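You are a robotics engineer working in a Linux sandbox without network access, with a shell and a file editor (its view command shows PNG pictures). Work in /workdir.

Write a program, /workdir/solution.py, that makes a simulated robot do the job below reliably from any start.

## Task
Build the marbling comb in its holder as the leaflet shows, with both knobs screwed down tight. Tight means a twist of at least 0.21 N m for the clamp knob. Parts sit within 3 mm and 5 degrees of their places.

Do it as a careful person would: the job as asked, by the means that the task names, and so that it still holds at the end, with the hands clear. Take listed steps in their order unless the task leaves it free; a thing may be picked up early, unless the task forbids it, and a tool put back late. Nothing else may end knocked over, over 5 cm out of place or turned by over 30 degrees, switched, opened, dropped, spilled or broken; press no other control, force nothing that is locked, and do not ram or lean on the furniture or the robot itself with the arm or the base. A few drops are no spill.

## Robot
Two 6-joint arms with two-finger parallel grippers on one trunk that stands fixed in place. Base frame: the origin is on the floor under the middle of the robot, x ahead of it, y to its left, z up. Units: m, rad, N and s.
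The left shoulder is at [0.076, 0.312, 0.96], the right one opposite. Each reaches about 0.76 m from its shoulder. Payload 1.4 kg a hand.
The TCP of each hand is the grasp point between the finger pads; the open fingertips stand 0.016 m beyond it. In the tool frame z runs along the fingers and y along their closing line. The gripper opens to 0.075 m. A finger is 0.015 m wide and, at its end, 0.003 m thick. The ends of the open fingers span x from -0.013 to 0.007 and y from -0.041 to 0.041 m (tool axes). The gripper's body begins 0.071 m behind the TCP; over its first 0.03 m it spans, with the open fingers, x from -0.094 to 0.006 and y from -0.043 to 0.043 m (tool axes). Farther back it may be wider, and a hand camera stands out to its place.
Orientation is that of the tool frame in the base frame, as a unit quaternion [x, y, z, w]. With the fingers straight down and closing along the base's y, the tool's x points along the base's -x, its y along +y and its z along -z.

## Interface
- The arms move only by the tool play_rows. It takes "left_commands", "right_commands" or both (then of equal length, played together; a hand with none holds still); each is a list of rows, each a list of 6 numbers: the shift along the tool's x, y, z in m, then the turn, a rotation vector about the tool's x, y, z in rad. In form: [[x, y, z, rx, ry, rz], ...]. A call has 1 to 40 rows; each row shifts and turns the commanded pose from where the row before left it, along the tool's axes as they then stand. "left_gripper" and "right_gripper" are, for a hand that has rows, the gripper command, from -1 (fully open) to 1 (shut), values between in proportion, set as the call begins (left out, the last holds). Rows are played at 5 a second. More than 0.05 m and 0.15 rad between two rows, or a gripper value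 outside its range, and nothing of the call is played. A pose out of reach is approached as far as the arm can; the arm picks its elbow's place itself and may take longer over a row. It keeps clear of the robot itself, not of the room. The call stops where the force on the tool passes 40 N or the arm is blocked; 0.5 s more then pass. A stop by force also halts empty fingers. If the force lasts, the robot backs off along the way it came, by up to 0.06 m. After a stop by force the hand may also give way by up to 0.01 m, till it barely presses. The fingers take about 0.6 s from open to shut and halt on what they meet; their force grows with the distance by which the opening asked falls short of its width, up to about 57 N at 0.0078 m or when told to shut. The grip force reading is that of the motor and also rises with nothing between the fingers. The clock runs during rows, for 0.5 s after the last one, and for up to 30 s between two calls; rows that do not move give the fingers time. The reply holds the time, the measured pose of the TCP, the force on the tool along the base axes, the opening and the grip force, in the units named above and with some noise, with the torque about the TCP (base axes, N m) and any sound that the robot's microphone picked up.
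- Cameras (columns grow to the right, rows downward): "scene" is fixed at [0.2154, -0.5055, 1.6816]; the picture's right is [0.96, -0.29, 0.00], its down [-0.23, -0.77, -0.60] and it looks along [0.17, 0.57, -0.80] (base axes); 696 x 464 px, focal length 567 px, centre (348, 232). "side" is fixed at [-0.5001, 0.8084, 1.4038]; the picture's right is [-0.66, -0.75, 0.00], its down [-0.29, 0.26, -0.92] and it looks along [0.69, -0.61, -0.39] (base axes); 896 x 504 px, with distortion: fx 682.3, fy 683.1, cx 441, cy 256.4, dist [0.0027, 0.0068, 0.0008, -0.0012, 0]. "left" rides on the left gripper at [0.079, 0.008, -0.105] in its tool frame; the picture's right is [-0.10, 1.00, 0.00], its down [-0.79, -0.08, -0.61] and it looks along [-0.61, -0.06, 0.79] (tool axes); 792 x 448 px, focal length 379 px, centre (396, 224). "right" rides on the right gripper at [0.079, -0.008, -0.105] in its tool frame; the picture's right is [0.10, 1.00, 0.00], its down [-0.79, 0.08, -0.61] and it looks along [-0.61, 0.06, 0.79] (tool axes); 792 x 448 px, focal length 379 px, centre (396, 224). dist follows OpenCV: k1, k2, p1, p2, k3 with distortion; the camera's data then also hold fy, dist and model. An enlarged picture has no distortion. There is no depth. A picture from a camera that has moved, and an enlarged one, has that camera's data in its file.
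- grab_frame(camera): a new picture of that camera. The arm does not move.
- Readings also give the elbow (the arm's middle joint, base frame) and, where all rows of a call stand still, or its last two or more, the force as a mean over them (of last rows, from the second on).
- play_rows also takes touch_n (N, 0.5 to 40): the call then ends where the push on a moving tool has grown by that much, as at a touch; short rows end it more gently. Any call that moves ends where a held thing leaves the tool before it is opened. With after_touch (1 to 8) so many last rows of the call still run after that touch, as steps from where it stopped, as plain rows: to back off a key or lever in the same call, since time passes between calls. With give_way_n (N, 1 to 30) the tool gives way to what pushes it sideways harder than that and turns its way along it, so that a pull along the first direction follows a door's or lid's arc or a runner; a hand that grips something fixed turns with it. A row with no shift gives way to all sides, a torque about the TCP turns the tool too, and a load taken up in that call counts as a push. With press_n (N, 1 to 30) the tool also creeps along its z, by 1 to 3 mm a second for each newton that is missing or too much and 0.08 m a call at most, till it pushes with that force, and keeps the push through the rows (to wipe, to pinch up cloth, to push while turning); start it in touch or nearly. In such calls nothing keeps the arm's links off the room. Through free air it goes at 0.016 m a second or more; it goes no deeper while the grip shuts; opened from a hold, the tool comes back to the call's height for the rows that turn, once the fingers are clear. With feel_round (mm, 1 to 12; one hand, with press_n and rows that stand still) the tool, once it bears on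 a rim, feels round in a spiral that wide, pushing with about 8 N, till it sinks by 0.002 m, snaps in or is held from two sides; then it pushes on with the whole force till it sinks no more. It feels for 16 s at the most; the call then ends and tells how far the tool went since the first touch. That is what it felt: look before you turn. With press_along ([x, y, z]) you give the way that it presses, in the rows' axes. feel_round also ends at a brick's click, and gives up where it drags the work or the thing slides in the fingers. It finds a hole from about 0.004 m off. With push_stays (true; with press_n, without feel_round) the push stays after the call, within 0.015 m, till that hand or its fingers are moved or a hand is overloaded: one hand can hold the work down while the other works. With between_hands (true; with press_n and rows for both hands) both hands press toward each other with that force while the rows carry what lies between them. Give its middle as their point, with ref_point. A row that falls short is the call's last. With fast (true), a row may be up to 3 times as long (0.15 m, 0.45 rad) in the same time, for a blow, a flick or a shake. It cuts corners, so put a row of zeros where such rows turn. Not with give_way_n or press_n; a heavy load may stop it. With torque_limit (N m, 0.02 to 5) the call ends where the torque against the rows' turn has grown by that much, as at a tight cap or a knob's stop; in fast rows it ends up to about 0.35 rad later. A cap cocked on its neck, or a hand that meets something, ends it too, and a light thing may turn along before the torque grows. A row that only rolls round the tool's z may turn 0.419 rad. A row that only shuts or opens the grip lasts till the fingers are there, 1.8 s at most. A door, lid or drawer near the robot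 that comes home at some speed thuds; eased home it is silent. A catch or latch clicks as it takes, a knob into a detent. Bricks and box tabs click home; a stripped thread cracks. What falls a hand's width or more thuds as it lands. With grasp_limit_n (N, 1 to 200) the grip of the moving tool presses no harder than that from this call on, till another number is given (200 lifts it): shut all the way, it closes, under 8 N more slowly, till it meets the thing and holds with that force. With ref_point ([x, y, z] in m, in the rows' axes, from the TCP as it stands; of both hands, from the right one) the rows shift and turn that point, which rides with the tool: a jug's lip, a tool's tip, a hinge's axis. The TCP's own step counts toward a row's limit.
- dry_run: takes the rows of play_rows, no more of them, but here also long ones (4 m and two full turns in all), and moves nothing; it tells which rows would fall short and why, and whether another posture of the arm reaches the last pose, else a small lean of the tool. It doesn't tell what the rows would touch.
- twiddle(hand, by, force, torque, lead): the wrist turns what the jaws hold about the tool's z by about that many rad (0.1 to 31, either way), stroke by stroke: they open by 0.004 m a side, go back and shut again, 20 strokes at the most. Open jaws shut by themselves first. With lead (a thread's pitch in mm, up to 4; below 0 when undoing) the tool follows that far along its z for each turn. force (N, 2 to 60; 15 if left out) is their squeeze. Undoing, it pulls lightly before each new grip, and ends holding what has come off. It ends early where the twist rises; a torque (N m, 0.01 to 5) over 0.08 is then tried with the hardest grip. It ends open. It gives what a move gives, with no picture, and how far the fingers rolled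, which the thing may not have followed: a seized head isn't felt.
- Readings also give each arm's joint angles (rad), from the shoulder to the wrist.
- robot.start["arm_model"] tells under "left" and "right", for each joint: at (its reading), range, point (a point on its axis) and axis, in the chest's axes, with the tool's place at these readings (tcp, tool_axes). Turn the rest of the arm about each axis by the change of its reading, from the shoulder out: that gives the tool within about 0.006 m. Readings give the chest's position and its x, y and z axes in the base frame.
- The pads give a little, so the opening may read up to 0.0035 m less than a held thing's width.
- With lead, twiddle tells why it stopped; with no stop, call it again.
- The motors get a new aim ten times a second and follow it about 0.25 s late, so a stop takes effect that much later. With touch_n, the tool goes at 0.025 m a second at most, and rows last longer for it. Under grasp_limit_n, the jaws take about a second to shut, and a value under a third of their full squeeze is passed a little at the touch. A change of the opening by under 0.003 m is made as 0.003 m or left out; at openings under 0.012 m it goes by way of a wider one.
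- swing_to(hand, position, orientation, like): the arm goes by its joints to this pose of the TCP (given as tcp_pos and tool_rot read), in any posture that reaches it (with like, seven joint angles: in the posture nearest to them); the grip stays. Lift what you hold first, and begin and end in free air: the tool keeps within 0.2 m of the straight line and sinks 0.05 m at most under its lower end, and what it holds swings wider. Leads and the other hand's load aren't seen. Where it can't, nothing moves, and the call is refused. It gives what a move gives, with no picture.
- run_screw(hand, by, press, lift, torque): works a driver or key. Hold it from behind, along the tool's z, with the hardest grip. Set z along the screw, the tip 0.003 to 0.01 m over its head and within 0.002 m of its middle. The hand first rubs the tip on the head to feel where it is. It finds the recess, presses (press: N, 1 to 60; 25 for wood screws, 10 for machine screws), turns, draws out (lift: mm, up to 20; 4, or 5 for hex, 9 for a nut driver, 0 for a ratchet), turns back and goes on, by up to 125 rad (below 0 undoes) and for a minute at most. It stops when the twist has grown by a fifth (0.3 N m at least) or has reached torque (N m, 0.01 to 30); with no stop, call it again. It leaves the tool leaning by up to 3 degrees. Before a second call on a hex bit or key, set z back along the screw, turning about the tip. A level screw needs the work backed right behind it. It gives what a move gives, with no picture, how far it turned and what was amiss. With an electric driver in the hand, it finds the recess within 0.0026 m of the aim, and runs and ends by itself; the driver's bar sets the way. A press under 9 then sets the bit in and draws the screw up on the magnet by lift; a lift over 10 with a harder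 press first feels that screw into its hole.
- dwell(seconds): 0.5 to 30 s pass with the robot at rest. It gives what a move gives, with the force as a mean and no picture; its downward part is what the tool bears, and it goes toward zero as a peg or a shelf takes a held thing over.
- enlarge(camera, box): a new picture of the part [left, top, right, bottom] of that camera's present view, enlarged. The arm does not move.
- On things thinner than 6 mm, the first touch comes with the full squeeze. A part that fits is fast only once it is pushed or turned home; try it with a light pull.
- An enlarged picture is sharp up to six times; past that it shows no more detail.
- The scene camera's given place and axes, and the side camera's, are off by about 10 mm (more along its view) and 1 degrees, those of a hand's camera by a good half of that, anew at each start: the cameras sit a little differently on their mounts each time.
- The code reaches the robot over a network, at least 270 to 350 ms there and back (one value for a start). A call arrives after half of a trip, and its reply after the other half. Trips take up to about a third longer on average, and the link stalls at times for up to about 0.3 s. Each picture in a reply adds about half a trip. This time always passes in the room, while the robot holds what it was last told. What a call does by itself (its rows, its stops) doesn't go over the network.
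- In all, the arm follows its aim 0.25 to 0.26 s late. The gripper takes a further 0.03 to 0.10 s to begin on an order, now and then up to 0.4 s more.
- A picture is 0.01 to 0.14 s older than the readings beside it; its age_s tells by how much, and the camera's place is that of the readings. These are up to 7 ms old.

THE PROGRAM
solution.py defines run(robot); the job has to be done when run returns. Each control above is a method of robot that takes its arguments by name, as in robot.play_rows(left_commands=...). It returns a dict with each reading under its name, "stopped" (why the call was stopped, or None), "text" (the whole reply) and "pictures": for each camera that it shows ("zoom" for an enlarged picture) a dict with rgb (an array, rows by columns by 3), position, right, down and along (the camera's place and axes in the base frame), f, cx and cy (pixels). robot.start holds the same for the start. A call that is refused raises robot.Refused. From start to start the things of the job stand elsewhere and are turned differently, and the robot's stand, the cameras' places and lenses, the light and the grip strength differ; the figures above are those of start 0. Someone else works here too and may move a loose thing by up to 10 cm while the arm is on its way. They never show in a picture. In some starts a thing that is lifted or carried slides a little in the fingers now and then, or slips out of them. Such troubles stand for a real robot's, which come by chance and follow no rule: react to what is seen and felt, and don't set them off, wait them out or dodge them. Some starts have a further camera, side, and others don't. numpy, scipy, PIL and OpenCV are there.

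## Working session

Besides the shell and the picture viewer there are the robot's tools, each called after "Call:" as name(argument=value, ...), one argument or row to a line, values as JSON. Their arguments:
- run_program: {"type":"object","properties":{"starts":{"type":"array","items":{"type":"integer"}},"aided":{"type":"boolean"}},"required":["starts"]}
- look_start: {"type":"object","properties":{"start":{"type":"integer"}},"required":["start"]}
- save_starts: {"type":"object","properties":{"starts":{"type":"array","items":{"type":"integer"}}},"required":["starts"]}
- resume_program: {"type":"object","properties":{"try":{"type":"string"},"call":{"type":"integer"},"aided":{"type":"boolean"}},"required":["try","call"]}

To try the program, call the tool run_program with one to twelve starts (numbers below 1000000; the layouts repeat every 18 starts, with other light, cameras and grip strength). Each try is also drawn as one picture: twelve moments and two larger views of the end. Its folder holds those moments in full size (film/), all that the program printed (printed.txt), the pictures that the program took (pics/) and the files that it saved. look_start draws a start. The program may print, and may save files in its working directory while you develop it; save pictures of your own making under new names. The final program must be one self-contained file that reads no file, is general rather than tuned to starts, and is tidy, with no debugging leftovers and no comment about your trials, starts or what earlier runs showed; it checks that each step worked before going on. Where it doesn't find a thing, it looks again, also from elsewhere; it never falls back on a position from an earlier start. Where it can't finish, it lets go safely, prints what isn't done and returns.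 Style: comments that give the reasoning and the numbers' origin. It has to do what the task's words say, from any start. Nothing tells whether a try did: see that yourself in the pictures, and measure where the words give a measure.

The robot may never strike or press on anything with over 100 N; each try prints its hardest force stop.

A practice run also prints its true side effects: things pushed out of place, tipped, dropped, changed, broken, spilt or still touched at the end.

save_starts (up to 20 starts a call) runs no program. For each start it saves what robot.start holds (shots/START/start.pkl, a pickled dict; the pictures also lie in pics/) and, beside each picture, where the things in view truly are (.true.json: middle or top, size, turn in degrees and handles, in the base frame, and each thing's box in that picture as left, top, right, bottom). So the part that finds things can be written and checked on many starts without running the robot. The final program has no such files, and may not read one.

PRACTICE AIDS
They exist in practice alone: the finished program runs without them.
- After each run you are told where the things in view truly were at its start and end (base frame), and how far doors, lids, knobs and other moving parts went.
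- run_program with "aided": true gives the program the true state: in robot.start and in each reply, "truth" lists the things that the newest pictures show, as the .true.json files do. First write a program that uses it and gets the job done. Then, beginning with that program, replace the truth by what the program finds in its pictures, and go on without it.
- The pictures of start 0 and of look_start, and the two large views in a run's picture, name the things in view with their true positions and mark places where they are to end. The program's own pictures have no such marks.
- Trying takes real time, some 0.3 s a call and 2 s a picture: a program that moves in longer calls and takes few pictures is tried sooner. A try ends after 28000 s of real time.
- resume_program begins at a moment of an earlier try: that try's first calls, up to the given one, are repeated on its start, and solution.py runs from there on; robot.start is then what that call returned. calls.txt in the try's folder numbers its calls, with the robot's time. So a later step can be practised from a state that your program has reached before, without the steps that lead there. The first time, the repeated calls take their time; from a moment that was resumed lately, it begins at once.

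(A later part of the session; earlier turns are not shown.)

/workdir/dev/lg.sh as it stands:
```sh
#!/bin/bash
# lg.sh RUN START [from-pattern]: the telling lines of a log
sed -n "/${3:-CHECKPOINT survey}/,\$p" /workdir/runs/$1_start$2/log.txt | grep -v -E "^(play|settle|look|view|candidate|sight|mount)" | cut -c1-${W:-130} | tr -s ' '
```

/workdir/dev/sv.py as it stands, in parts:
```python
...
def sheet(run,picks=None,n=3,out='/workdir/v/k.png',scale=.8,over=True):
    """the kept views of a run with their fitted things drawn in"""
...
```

```bash
cd /workdir && for s in 3 4; do echo == $s; dev/lg.sh 017 $s | grep -v -E "^(bar|in hand|off)" | head -40; done; echo; dev/lg.sh 017 15 | tail -22; tail -8 runs/017_start4/log.txt | cut -c1-200; cd dev; python - <<'EOF'
from sv import *
print(sheet('017_15',slice(-12,None,2),3,scale=.7))
EOF
```

```text
== 3
CHECKPOINT survey 41
inspect guide peg 0.94 312 0.63 [-0.3 -0.6 0.7 0.2 0.5 0.2] z 6.7
PLAN guide peg right 0.67 [ 0. 0. 12.5] [ 0. 100. 0.] [ 0.4526 -0.3119 0.7601]
took guide peg 16.0 14.9
inspect guide peg 0.91 260 0.66 [-2.5 -2.5 -1. -0.8 -0.2 -1.5] z 6.5
PLAN guide peg right 0.79 [ 0. 0. 12.5] [ -0. -120. -0.] None
took guide peg 16.0 14.9
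in [ 0.4 -0.3 -6.8]
down [ -0.2 0.1 -20.9]
seated 0.96 201 [-1.1 -0.1 0. 0. -0. -0. ]
inspect guide peg 0.96 286 0.74 [ 1.6 0. 1.3 -0.1 1.5 -1.4] z 8.5
PLAN guide peg left 0.62 [ 0. 0. 12.5] [ 0. 115. 0.] [0.5183 0.4574 0.7595]
took guide peg 16.0 14.9
inspect guide peg 0.92 268 0.55 [-0.6 1.9 0.5 1. 0.5 0.4] z 8.0
PLAN guide peg left 0.81 [ 0. 0. 12.5] [ -0. -132. -0.] None
took guide peg 16.0 14.9
in [-0.1 -0.5 -5. ]
down [ 0.9 0.7 -21. ]
seated 0.93 208 [ 0.6 -0.5 -0.2 -0.1 0.1 0. ]
CHECKPOINT pegs 117
inspect cork strip 0.92 249 0.87 [ 3.5 -3.5 -1. -0.1 -1.6 0. ] z 12.2
PLAN cork strip left 0.63 [-0. -0. 7.3] [-127. -127. 0.] [0.3939 0.0705 0.8004]
took cork strip 44.0 43.6
inspect cork strip 0.99 148 0.84 [-0. 1.2 2.6 -0.6 -0.1 -0.1] z 55.6
PLAN cork strip left 0.73 [-0.6488 0.8452 3.7839] [-106. -94. 5.] None
took cork strip 41.6 26.1
TROUBLE the fingers missed a cork strip
== 4
CHECKPOINT survey 41
inspect guide peg 0.86 202 0.65 [-1. 0.9 0.4 0.2 -0.3 -0.5] z 7.9
PLAN guide peg right 0.81 [ 0. 0. 12.5] [ -0. -123. -0.] None
took guide peg 16.0 14.9
in [ 0.3 1.2 -6.2]
down [ -1. -0.3 -20.7]
seated 0.91 158 [-0.1 0.5 0.1 0.1 -0.2 -0. ]
inspect guide peg 0.97 225 0.38 [-0.3 0.3 3.4 -1.6 -0.5 3.7] z 9.5
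PLAN guide peg left 0.82 [ 0. 0. 10.] [ -0. -112. -0.] None
took guide peg 16.0 14.9
in [ 0.5 -0.2 -8.3]
down [ -0.2 0.4 -18.2]
seated 0.66 109 [ 0. 0.1 4.1 0.3 0.1 -0. ]
CHECKPOINT pegs 95
inspect cork strip 0.99 146 0.64 [-1.2 -5.2 2.4 -0.5 -0.3 -0.4] z 18.1
PLAN cork strip right 0.73 [-53.1177 0. 28.3037] [ 116. -116. -21.] [ 0.4169 -0.0546 0.8011]
took cork strip 44.0 0.0
TROUBLE the fingers missed a cork strip

in hand 0.88 192 [ 0.1 0. -0. ] tip [-0.1 0.1 0. ]
bar 0.91 153 [0.3 0. 0.5] [ 0.1 -0.1 -0. ]
off [-1.5 -0. 0.6]
in hand 0.89 191 [ 0.1 0. -0. ] tip [0.1 0. 0. ]
bar 0.94 159 [ 0.2 -1.4 0. ] [-0. -0. -0.1]
off [-0.3 1.3 1.9]
in hand 0.91 195 [ 0. 0. -0.] tip [-0. 0. 0.]
bar 0.92 157 [ 0.1 -0.1 0.3] [ 0. -0. -0.]
off [-0.1 0.8 2.1]
in [ 0.1 0.2 -3.9]
in hand 0.79 170 [ 0. -0. 0.] tip [-0.4 0. -0. ]
bar 0.95 158 [-0.1 0.5 -0.9] [-0. 0.1 0. ]
drawn [-3. -1. -2.5] [ 3.3 0.7 -3.9]
in hand 0.78 165 [ 0.1 0. -0. ] tip [-0.4 0.1 0. ]
in hand 0.76 162 [ 0.1 0. -0. ] tip [-0.4 0.1 0. ]
in hand 0.77 165 [0.1 0. 0. ] tip [-0.4 0.1 0. ]
bar 0.92 152 [ 0.4 0.7 -0.5] [-0. 0. 0.2]
drawn [-0.7 -0.6 -2.8] [ 3.8 0.2 -3.3]
in hand 0.71 143 [-0.1 2.7 0. ] tip [-1.4 -0. 0.1]
in hand 0.7 139 [-0.1 2.7 0. ] tip [-1.5 -0. 0.1]
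in hand 0.7 140 [-0.1 2.8 0. ] tip [-1.4 -0. 0.1]
TROUBLE a guide peg is not in the hand as it should be
play right 217.5 3 [ 0.4671 -0.1043  0.7722] [  5.8  -2.1 -14.1] [-0.6 -1.6  0.8] [-2.03 -3.83 29.96] 0.0538 
settle [-3.5  0.3  5.8] [ 0.5  1.2 -0.5]
play right 218.9 3 [ 0.465  -0.1051  0.769 ] [ 11.1  -1.6 -16.3] [-0.9 -3.1  1.3] [-0.78 -3.4  32.54] 0.0538 
settle [-5.7 -0.6  2.5] [ 0.2  1.5 -0.5]
play right 220.4 3 [ 0.4657 -0.1051  0.7683] [ 15.7  -1.1 -17.6] [-1.  -4.7  1.7] [-3.87 -3.88 34.99] 0.0541 
play right 225.3 3 [ 0.4652 -0.1     0.7703] [ 0.5 -5.1 -2.2] [-1.5 -0.2 -0.2] [-5.12 -3.33 36.58] 0.0 stopped in row 2 (right hand): the force on the tool passed its limit at 43 N (the readings are f
took cork strip 44.0 0.0
TROUBLE the fingers missed a cork strip
[20, 22, 24, 28]
```

View /workdir/v/k.png

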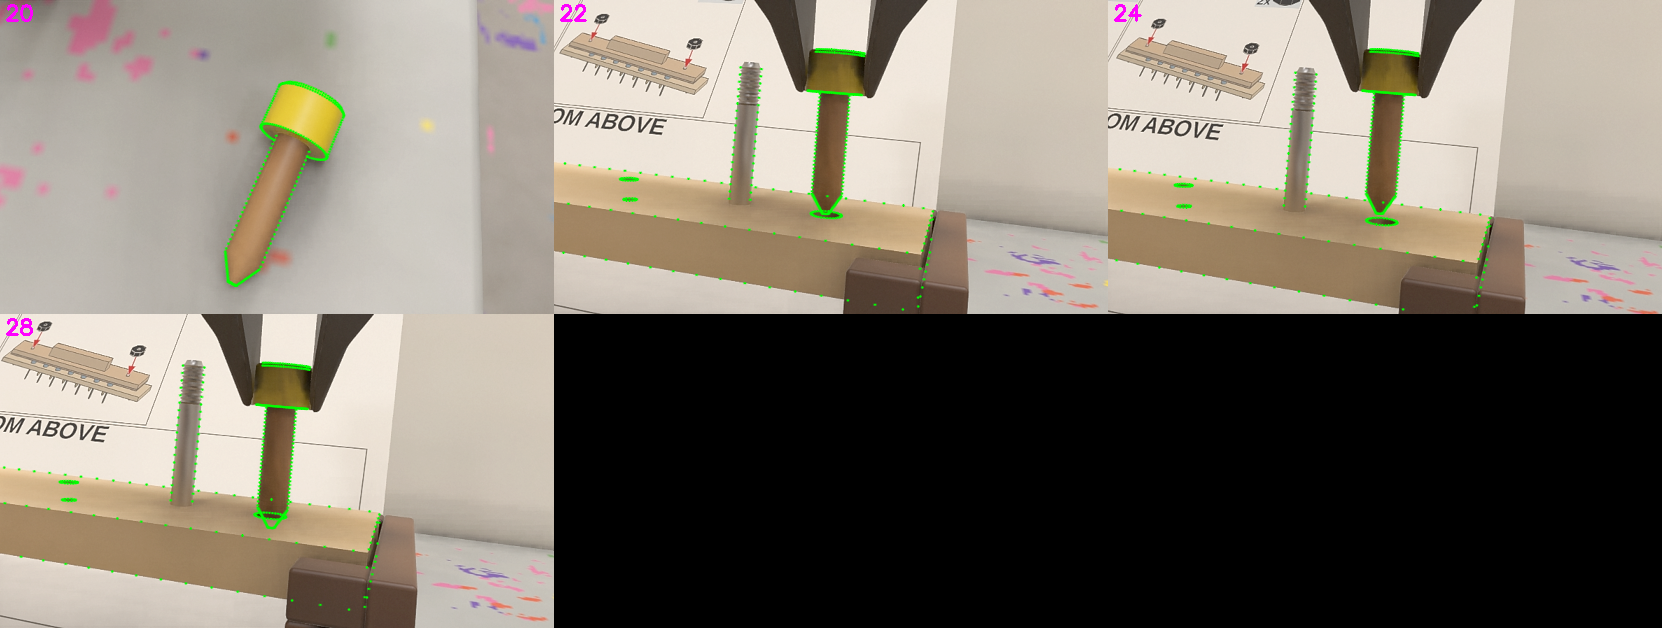

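View /workdir/runs/017_start3/film.png

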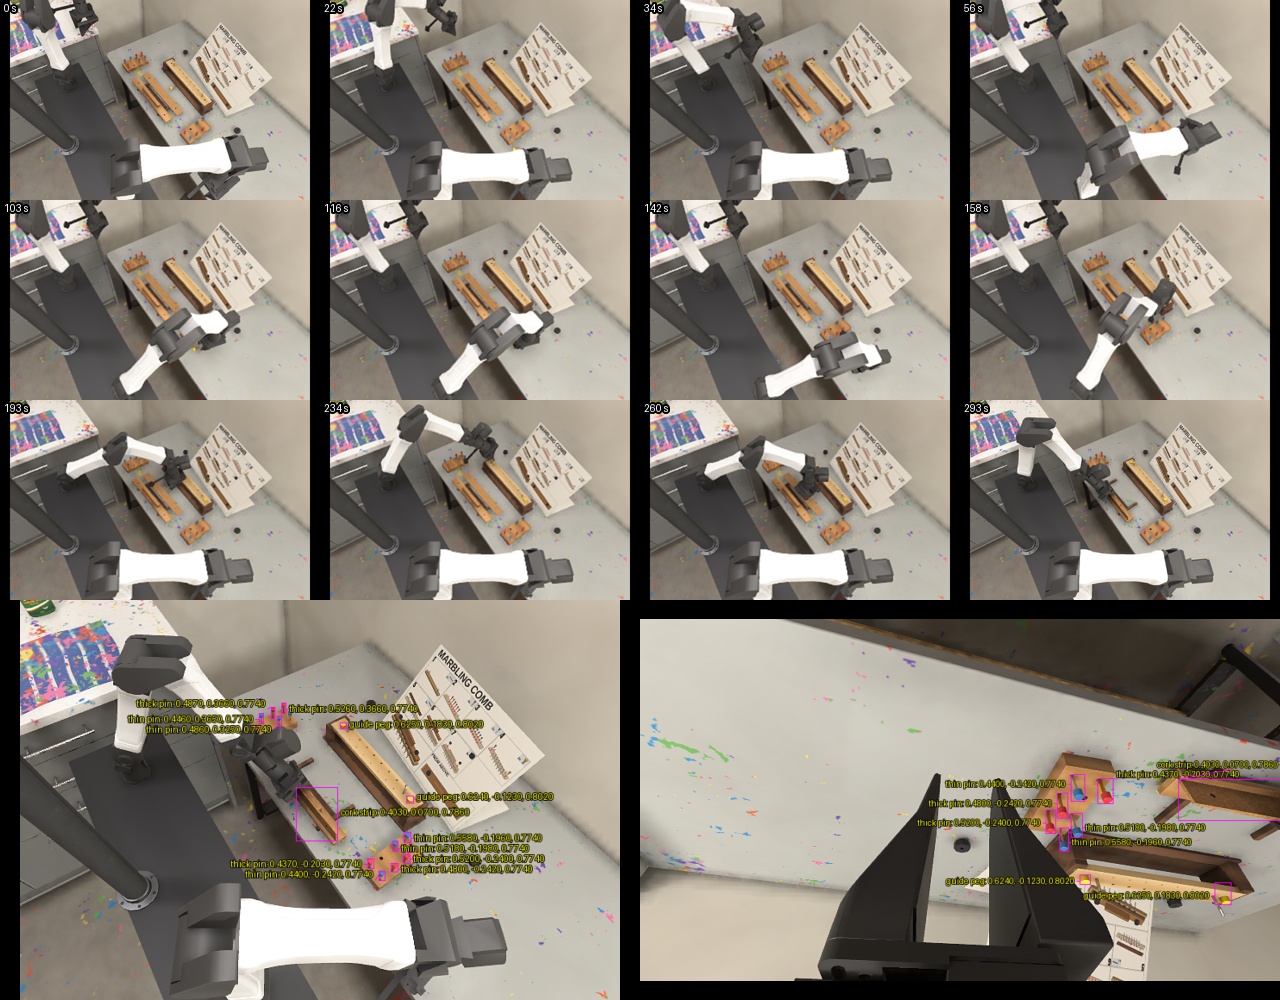

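```bash
cd /workdir && ls -la . src dev && wc -l src/*
```

```text
.:
total 140
drwxr-xr-x  9 agent agent  4096 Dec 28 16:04 .
drwxr-xr-x 22 root  root   4096 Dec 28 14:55 ..
-rw-r--r--  1 agent agent   730 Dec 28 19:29 build.py
drwxr-xr-x  2 agent agent  4096 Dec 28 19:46 dev
drwxr-xr-x  2 agent agent  4096 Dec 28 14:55 pics
drwxr-xr-x 67 agent agent  4096 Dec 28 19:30 runs
drwxr-xr-x 20 agent agent  4096 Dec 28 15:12 shots
-rw-r--r--  1 agent agent 91659 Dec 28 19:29 solution.py
drwxr-xr-x  2 agent agent  4096 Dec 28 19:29 src
drwxr-xr-x  3 agent agent  4096 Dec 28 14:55 start0
drwxr-xr-x  2 agent agent  4096 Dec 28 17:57 v

dev:
total 344
drwxr-xr-x 2 agent agent  4096 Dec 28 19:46 .
drwxr-xr-x 9 agent agent  4096 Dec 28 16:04 ..
-rw-r--r-- 1 agent agent  1493 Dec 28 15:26 common.py
-rw-r--r-- 1 agent agent   666 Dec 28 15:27 e1.py
-rw-r--r-- 1 agent agent   478 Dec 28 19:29 e10.py
-rw-r--r-- 1 agent agent  1029 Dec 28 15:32 e2.py
-rw-r--r-- 1 agent agent   712 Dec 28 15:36 e3.py
-rw-r--r-- 1 agent agent  1679 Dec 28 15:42 e4.py
-rw-r--r-- 1 agent agent  1366 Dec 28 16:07 e5.py
-rw-r--r-- 1 agent agent  3166 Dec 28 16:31 e6.py
-rw-r--r-- 1 agent agent   277 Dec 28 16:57 e7.py
-rw-r--r-- 1 agent agent   840 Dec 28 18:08 e8.py
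-rw-r--r-- 1 agent agent  1192 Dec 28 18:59 e9.py
-rw-r--r-- 1 agent agent  1137 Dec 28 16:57 fake.py
-rw-r--r-- 1 agent agent  1824 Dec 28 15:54 kin.py
-rw-r--r-- 1 agent agent   810 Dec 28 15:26 kin0.py
-rwxr-xr-x 1 agent agent   239 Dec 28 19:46 lg.sh
-rw-r--r-- 1 agent agent  2729 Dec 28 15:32 lib0.py
-rw-r--r-- 1 agent agent   379 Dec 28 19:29 o1.txt
-rw-r--r-- 1 agent agent   396 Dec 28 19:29 o2.txt
-rw-r--r-- 1 agent agent  7589 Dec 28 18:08 old_pins.py
-rw-r--r-- 1 agent agent 91180 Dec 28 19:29 sol.py
-rw-r--r-- 1 agent agent  6978 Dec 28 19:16 sv.py
-rw-r--r-- 1 agent agent   505 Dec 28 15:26 t1.py
-rw-r--r-- 1 agent agent  3183 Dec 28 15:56 t10.py
-rw-r--r-- 1 agent agent   854 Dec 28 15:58 t11.py
-rw-r--r-- 1 agent agent  1850 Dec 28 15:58 t12.py
-rw-r--r-- 1 agent agent  1224 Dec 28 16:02 t13.py
-rw-r--r-- 1 agent agent   760 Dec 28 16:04 t14.py
-rw-r--r-- 1 agent agent   509 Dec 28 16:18 t15.py
-rw-r--r-- 1 agent agent   301 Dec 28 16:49 t16.py
-rw-r--r-- 1 agent agent  2308 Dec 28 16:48 t17.py
-rw-r--r-- 1 agent agent  1548 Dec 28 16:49 t18.py
-rw-r--r-- 1 agent agent   747 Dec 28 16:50 t19.py
-rw-r--r-- 1 agent agent  1542 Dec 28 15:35 t2.py
-rw-r--r-- 1 agent agent  2459 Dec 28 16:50 t20.py
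-rw-r--r-- 1 agent agent  2762 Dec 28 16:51 t21.py
-rw-r--r-- 1 agent agent  1447 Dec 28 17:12 t22.py
-rw-r--r-- 1 agent agent   502 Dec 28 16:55 t23.py
-rw-r--r-- 1 agent agent   264 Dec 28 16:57 t24.py
-rw-r--r-- 1 agent agent  1001 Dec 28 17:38 t25.py
-rw-r--r-- 1 agent agent   744 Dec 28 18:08 t26.py
-rw-r--r-- 1 agent agent   603 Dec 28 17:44 t27.py
-rw-r--r-- 1 agent agent  1025 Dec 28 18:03 t28.py
-rw-r--r-- 1 agent agent  1179 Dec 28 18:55 t29.py
-rw-r--r-- 1 agent agent  1602 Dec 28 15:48 t3.py
-rw-r--r-- 1 agent agent   372 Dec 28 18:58 t30.py
-rw-r--r-- 1 agent agent   918 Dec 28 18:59 t31.py
-rw-r--r-- 1 agent agent  1691 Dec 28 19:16 t32.py
-rw-r--r-- 1 agent agent  1387 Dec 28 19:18 t33.py
-rw-r--r-- 1 agent agent  1084 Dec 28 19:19 t34.py
-rw-r--r-- 1 agent agent  1438 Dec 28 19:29 t35.py
-rw-r--r-- 1 agent agent  1537 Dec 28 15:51 t4.py
-rw-r--r-- 1 agent agent   654 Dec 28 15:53 t5.py
-rw-r--r-- 1 agent agent   972 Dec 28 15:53 t6.py
-rw-r--r-- 1 agent agent  4138 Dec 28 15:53 t7.py
-rw-r--r-- 1 agent agent  2182 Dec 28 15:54 t8.py
-rw-r--r-- 1 agent agent  1233 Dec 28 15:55 t9.py
-rw-r--r-- 1 agent agent  9865 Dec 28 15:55 vis0.py

src:
total 112
drwxr-xr-x 2 agent agent  4096 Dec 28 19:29 .
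drwxr-xr-x 9 agent agent  4096 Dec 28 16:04 ..
-rw-r--r-- 1 agent agent  3055 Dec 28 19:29 05_dev.py
-rw-r--r-- 1 agent agent 11017 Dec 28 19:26 10_geometry.py
-rw-r--r-- 1 agent agent 14492 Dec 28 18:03 20_vision.py
-rw-r--r-- 1 agent agent  5395 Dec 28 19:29 25_parts.py
-rw-r--r-- 1 agent agent 17357 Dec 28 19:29 30_arm.py
-rw-r--r-- 1 agent agent 15843 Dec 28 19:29 40_bench.py
-rw-r--r-- 1 agent agent 14771 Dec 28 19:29 50_handling.py
-rw-r--r-- 1 agent agent  9250 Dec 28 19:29 60_building.py
   40 src/05_dev.py
  298 src/10_geometry.py
  263 src/20_vision.py
   91 src/25_parts.py
  320 src/30_arm.py
  273 src/40_bench.py
  242 src/50_handling.py
  165 src/60_building.py
 1692 total
```

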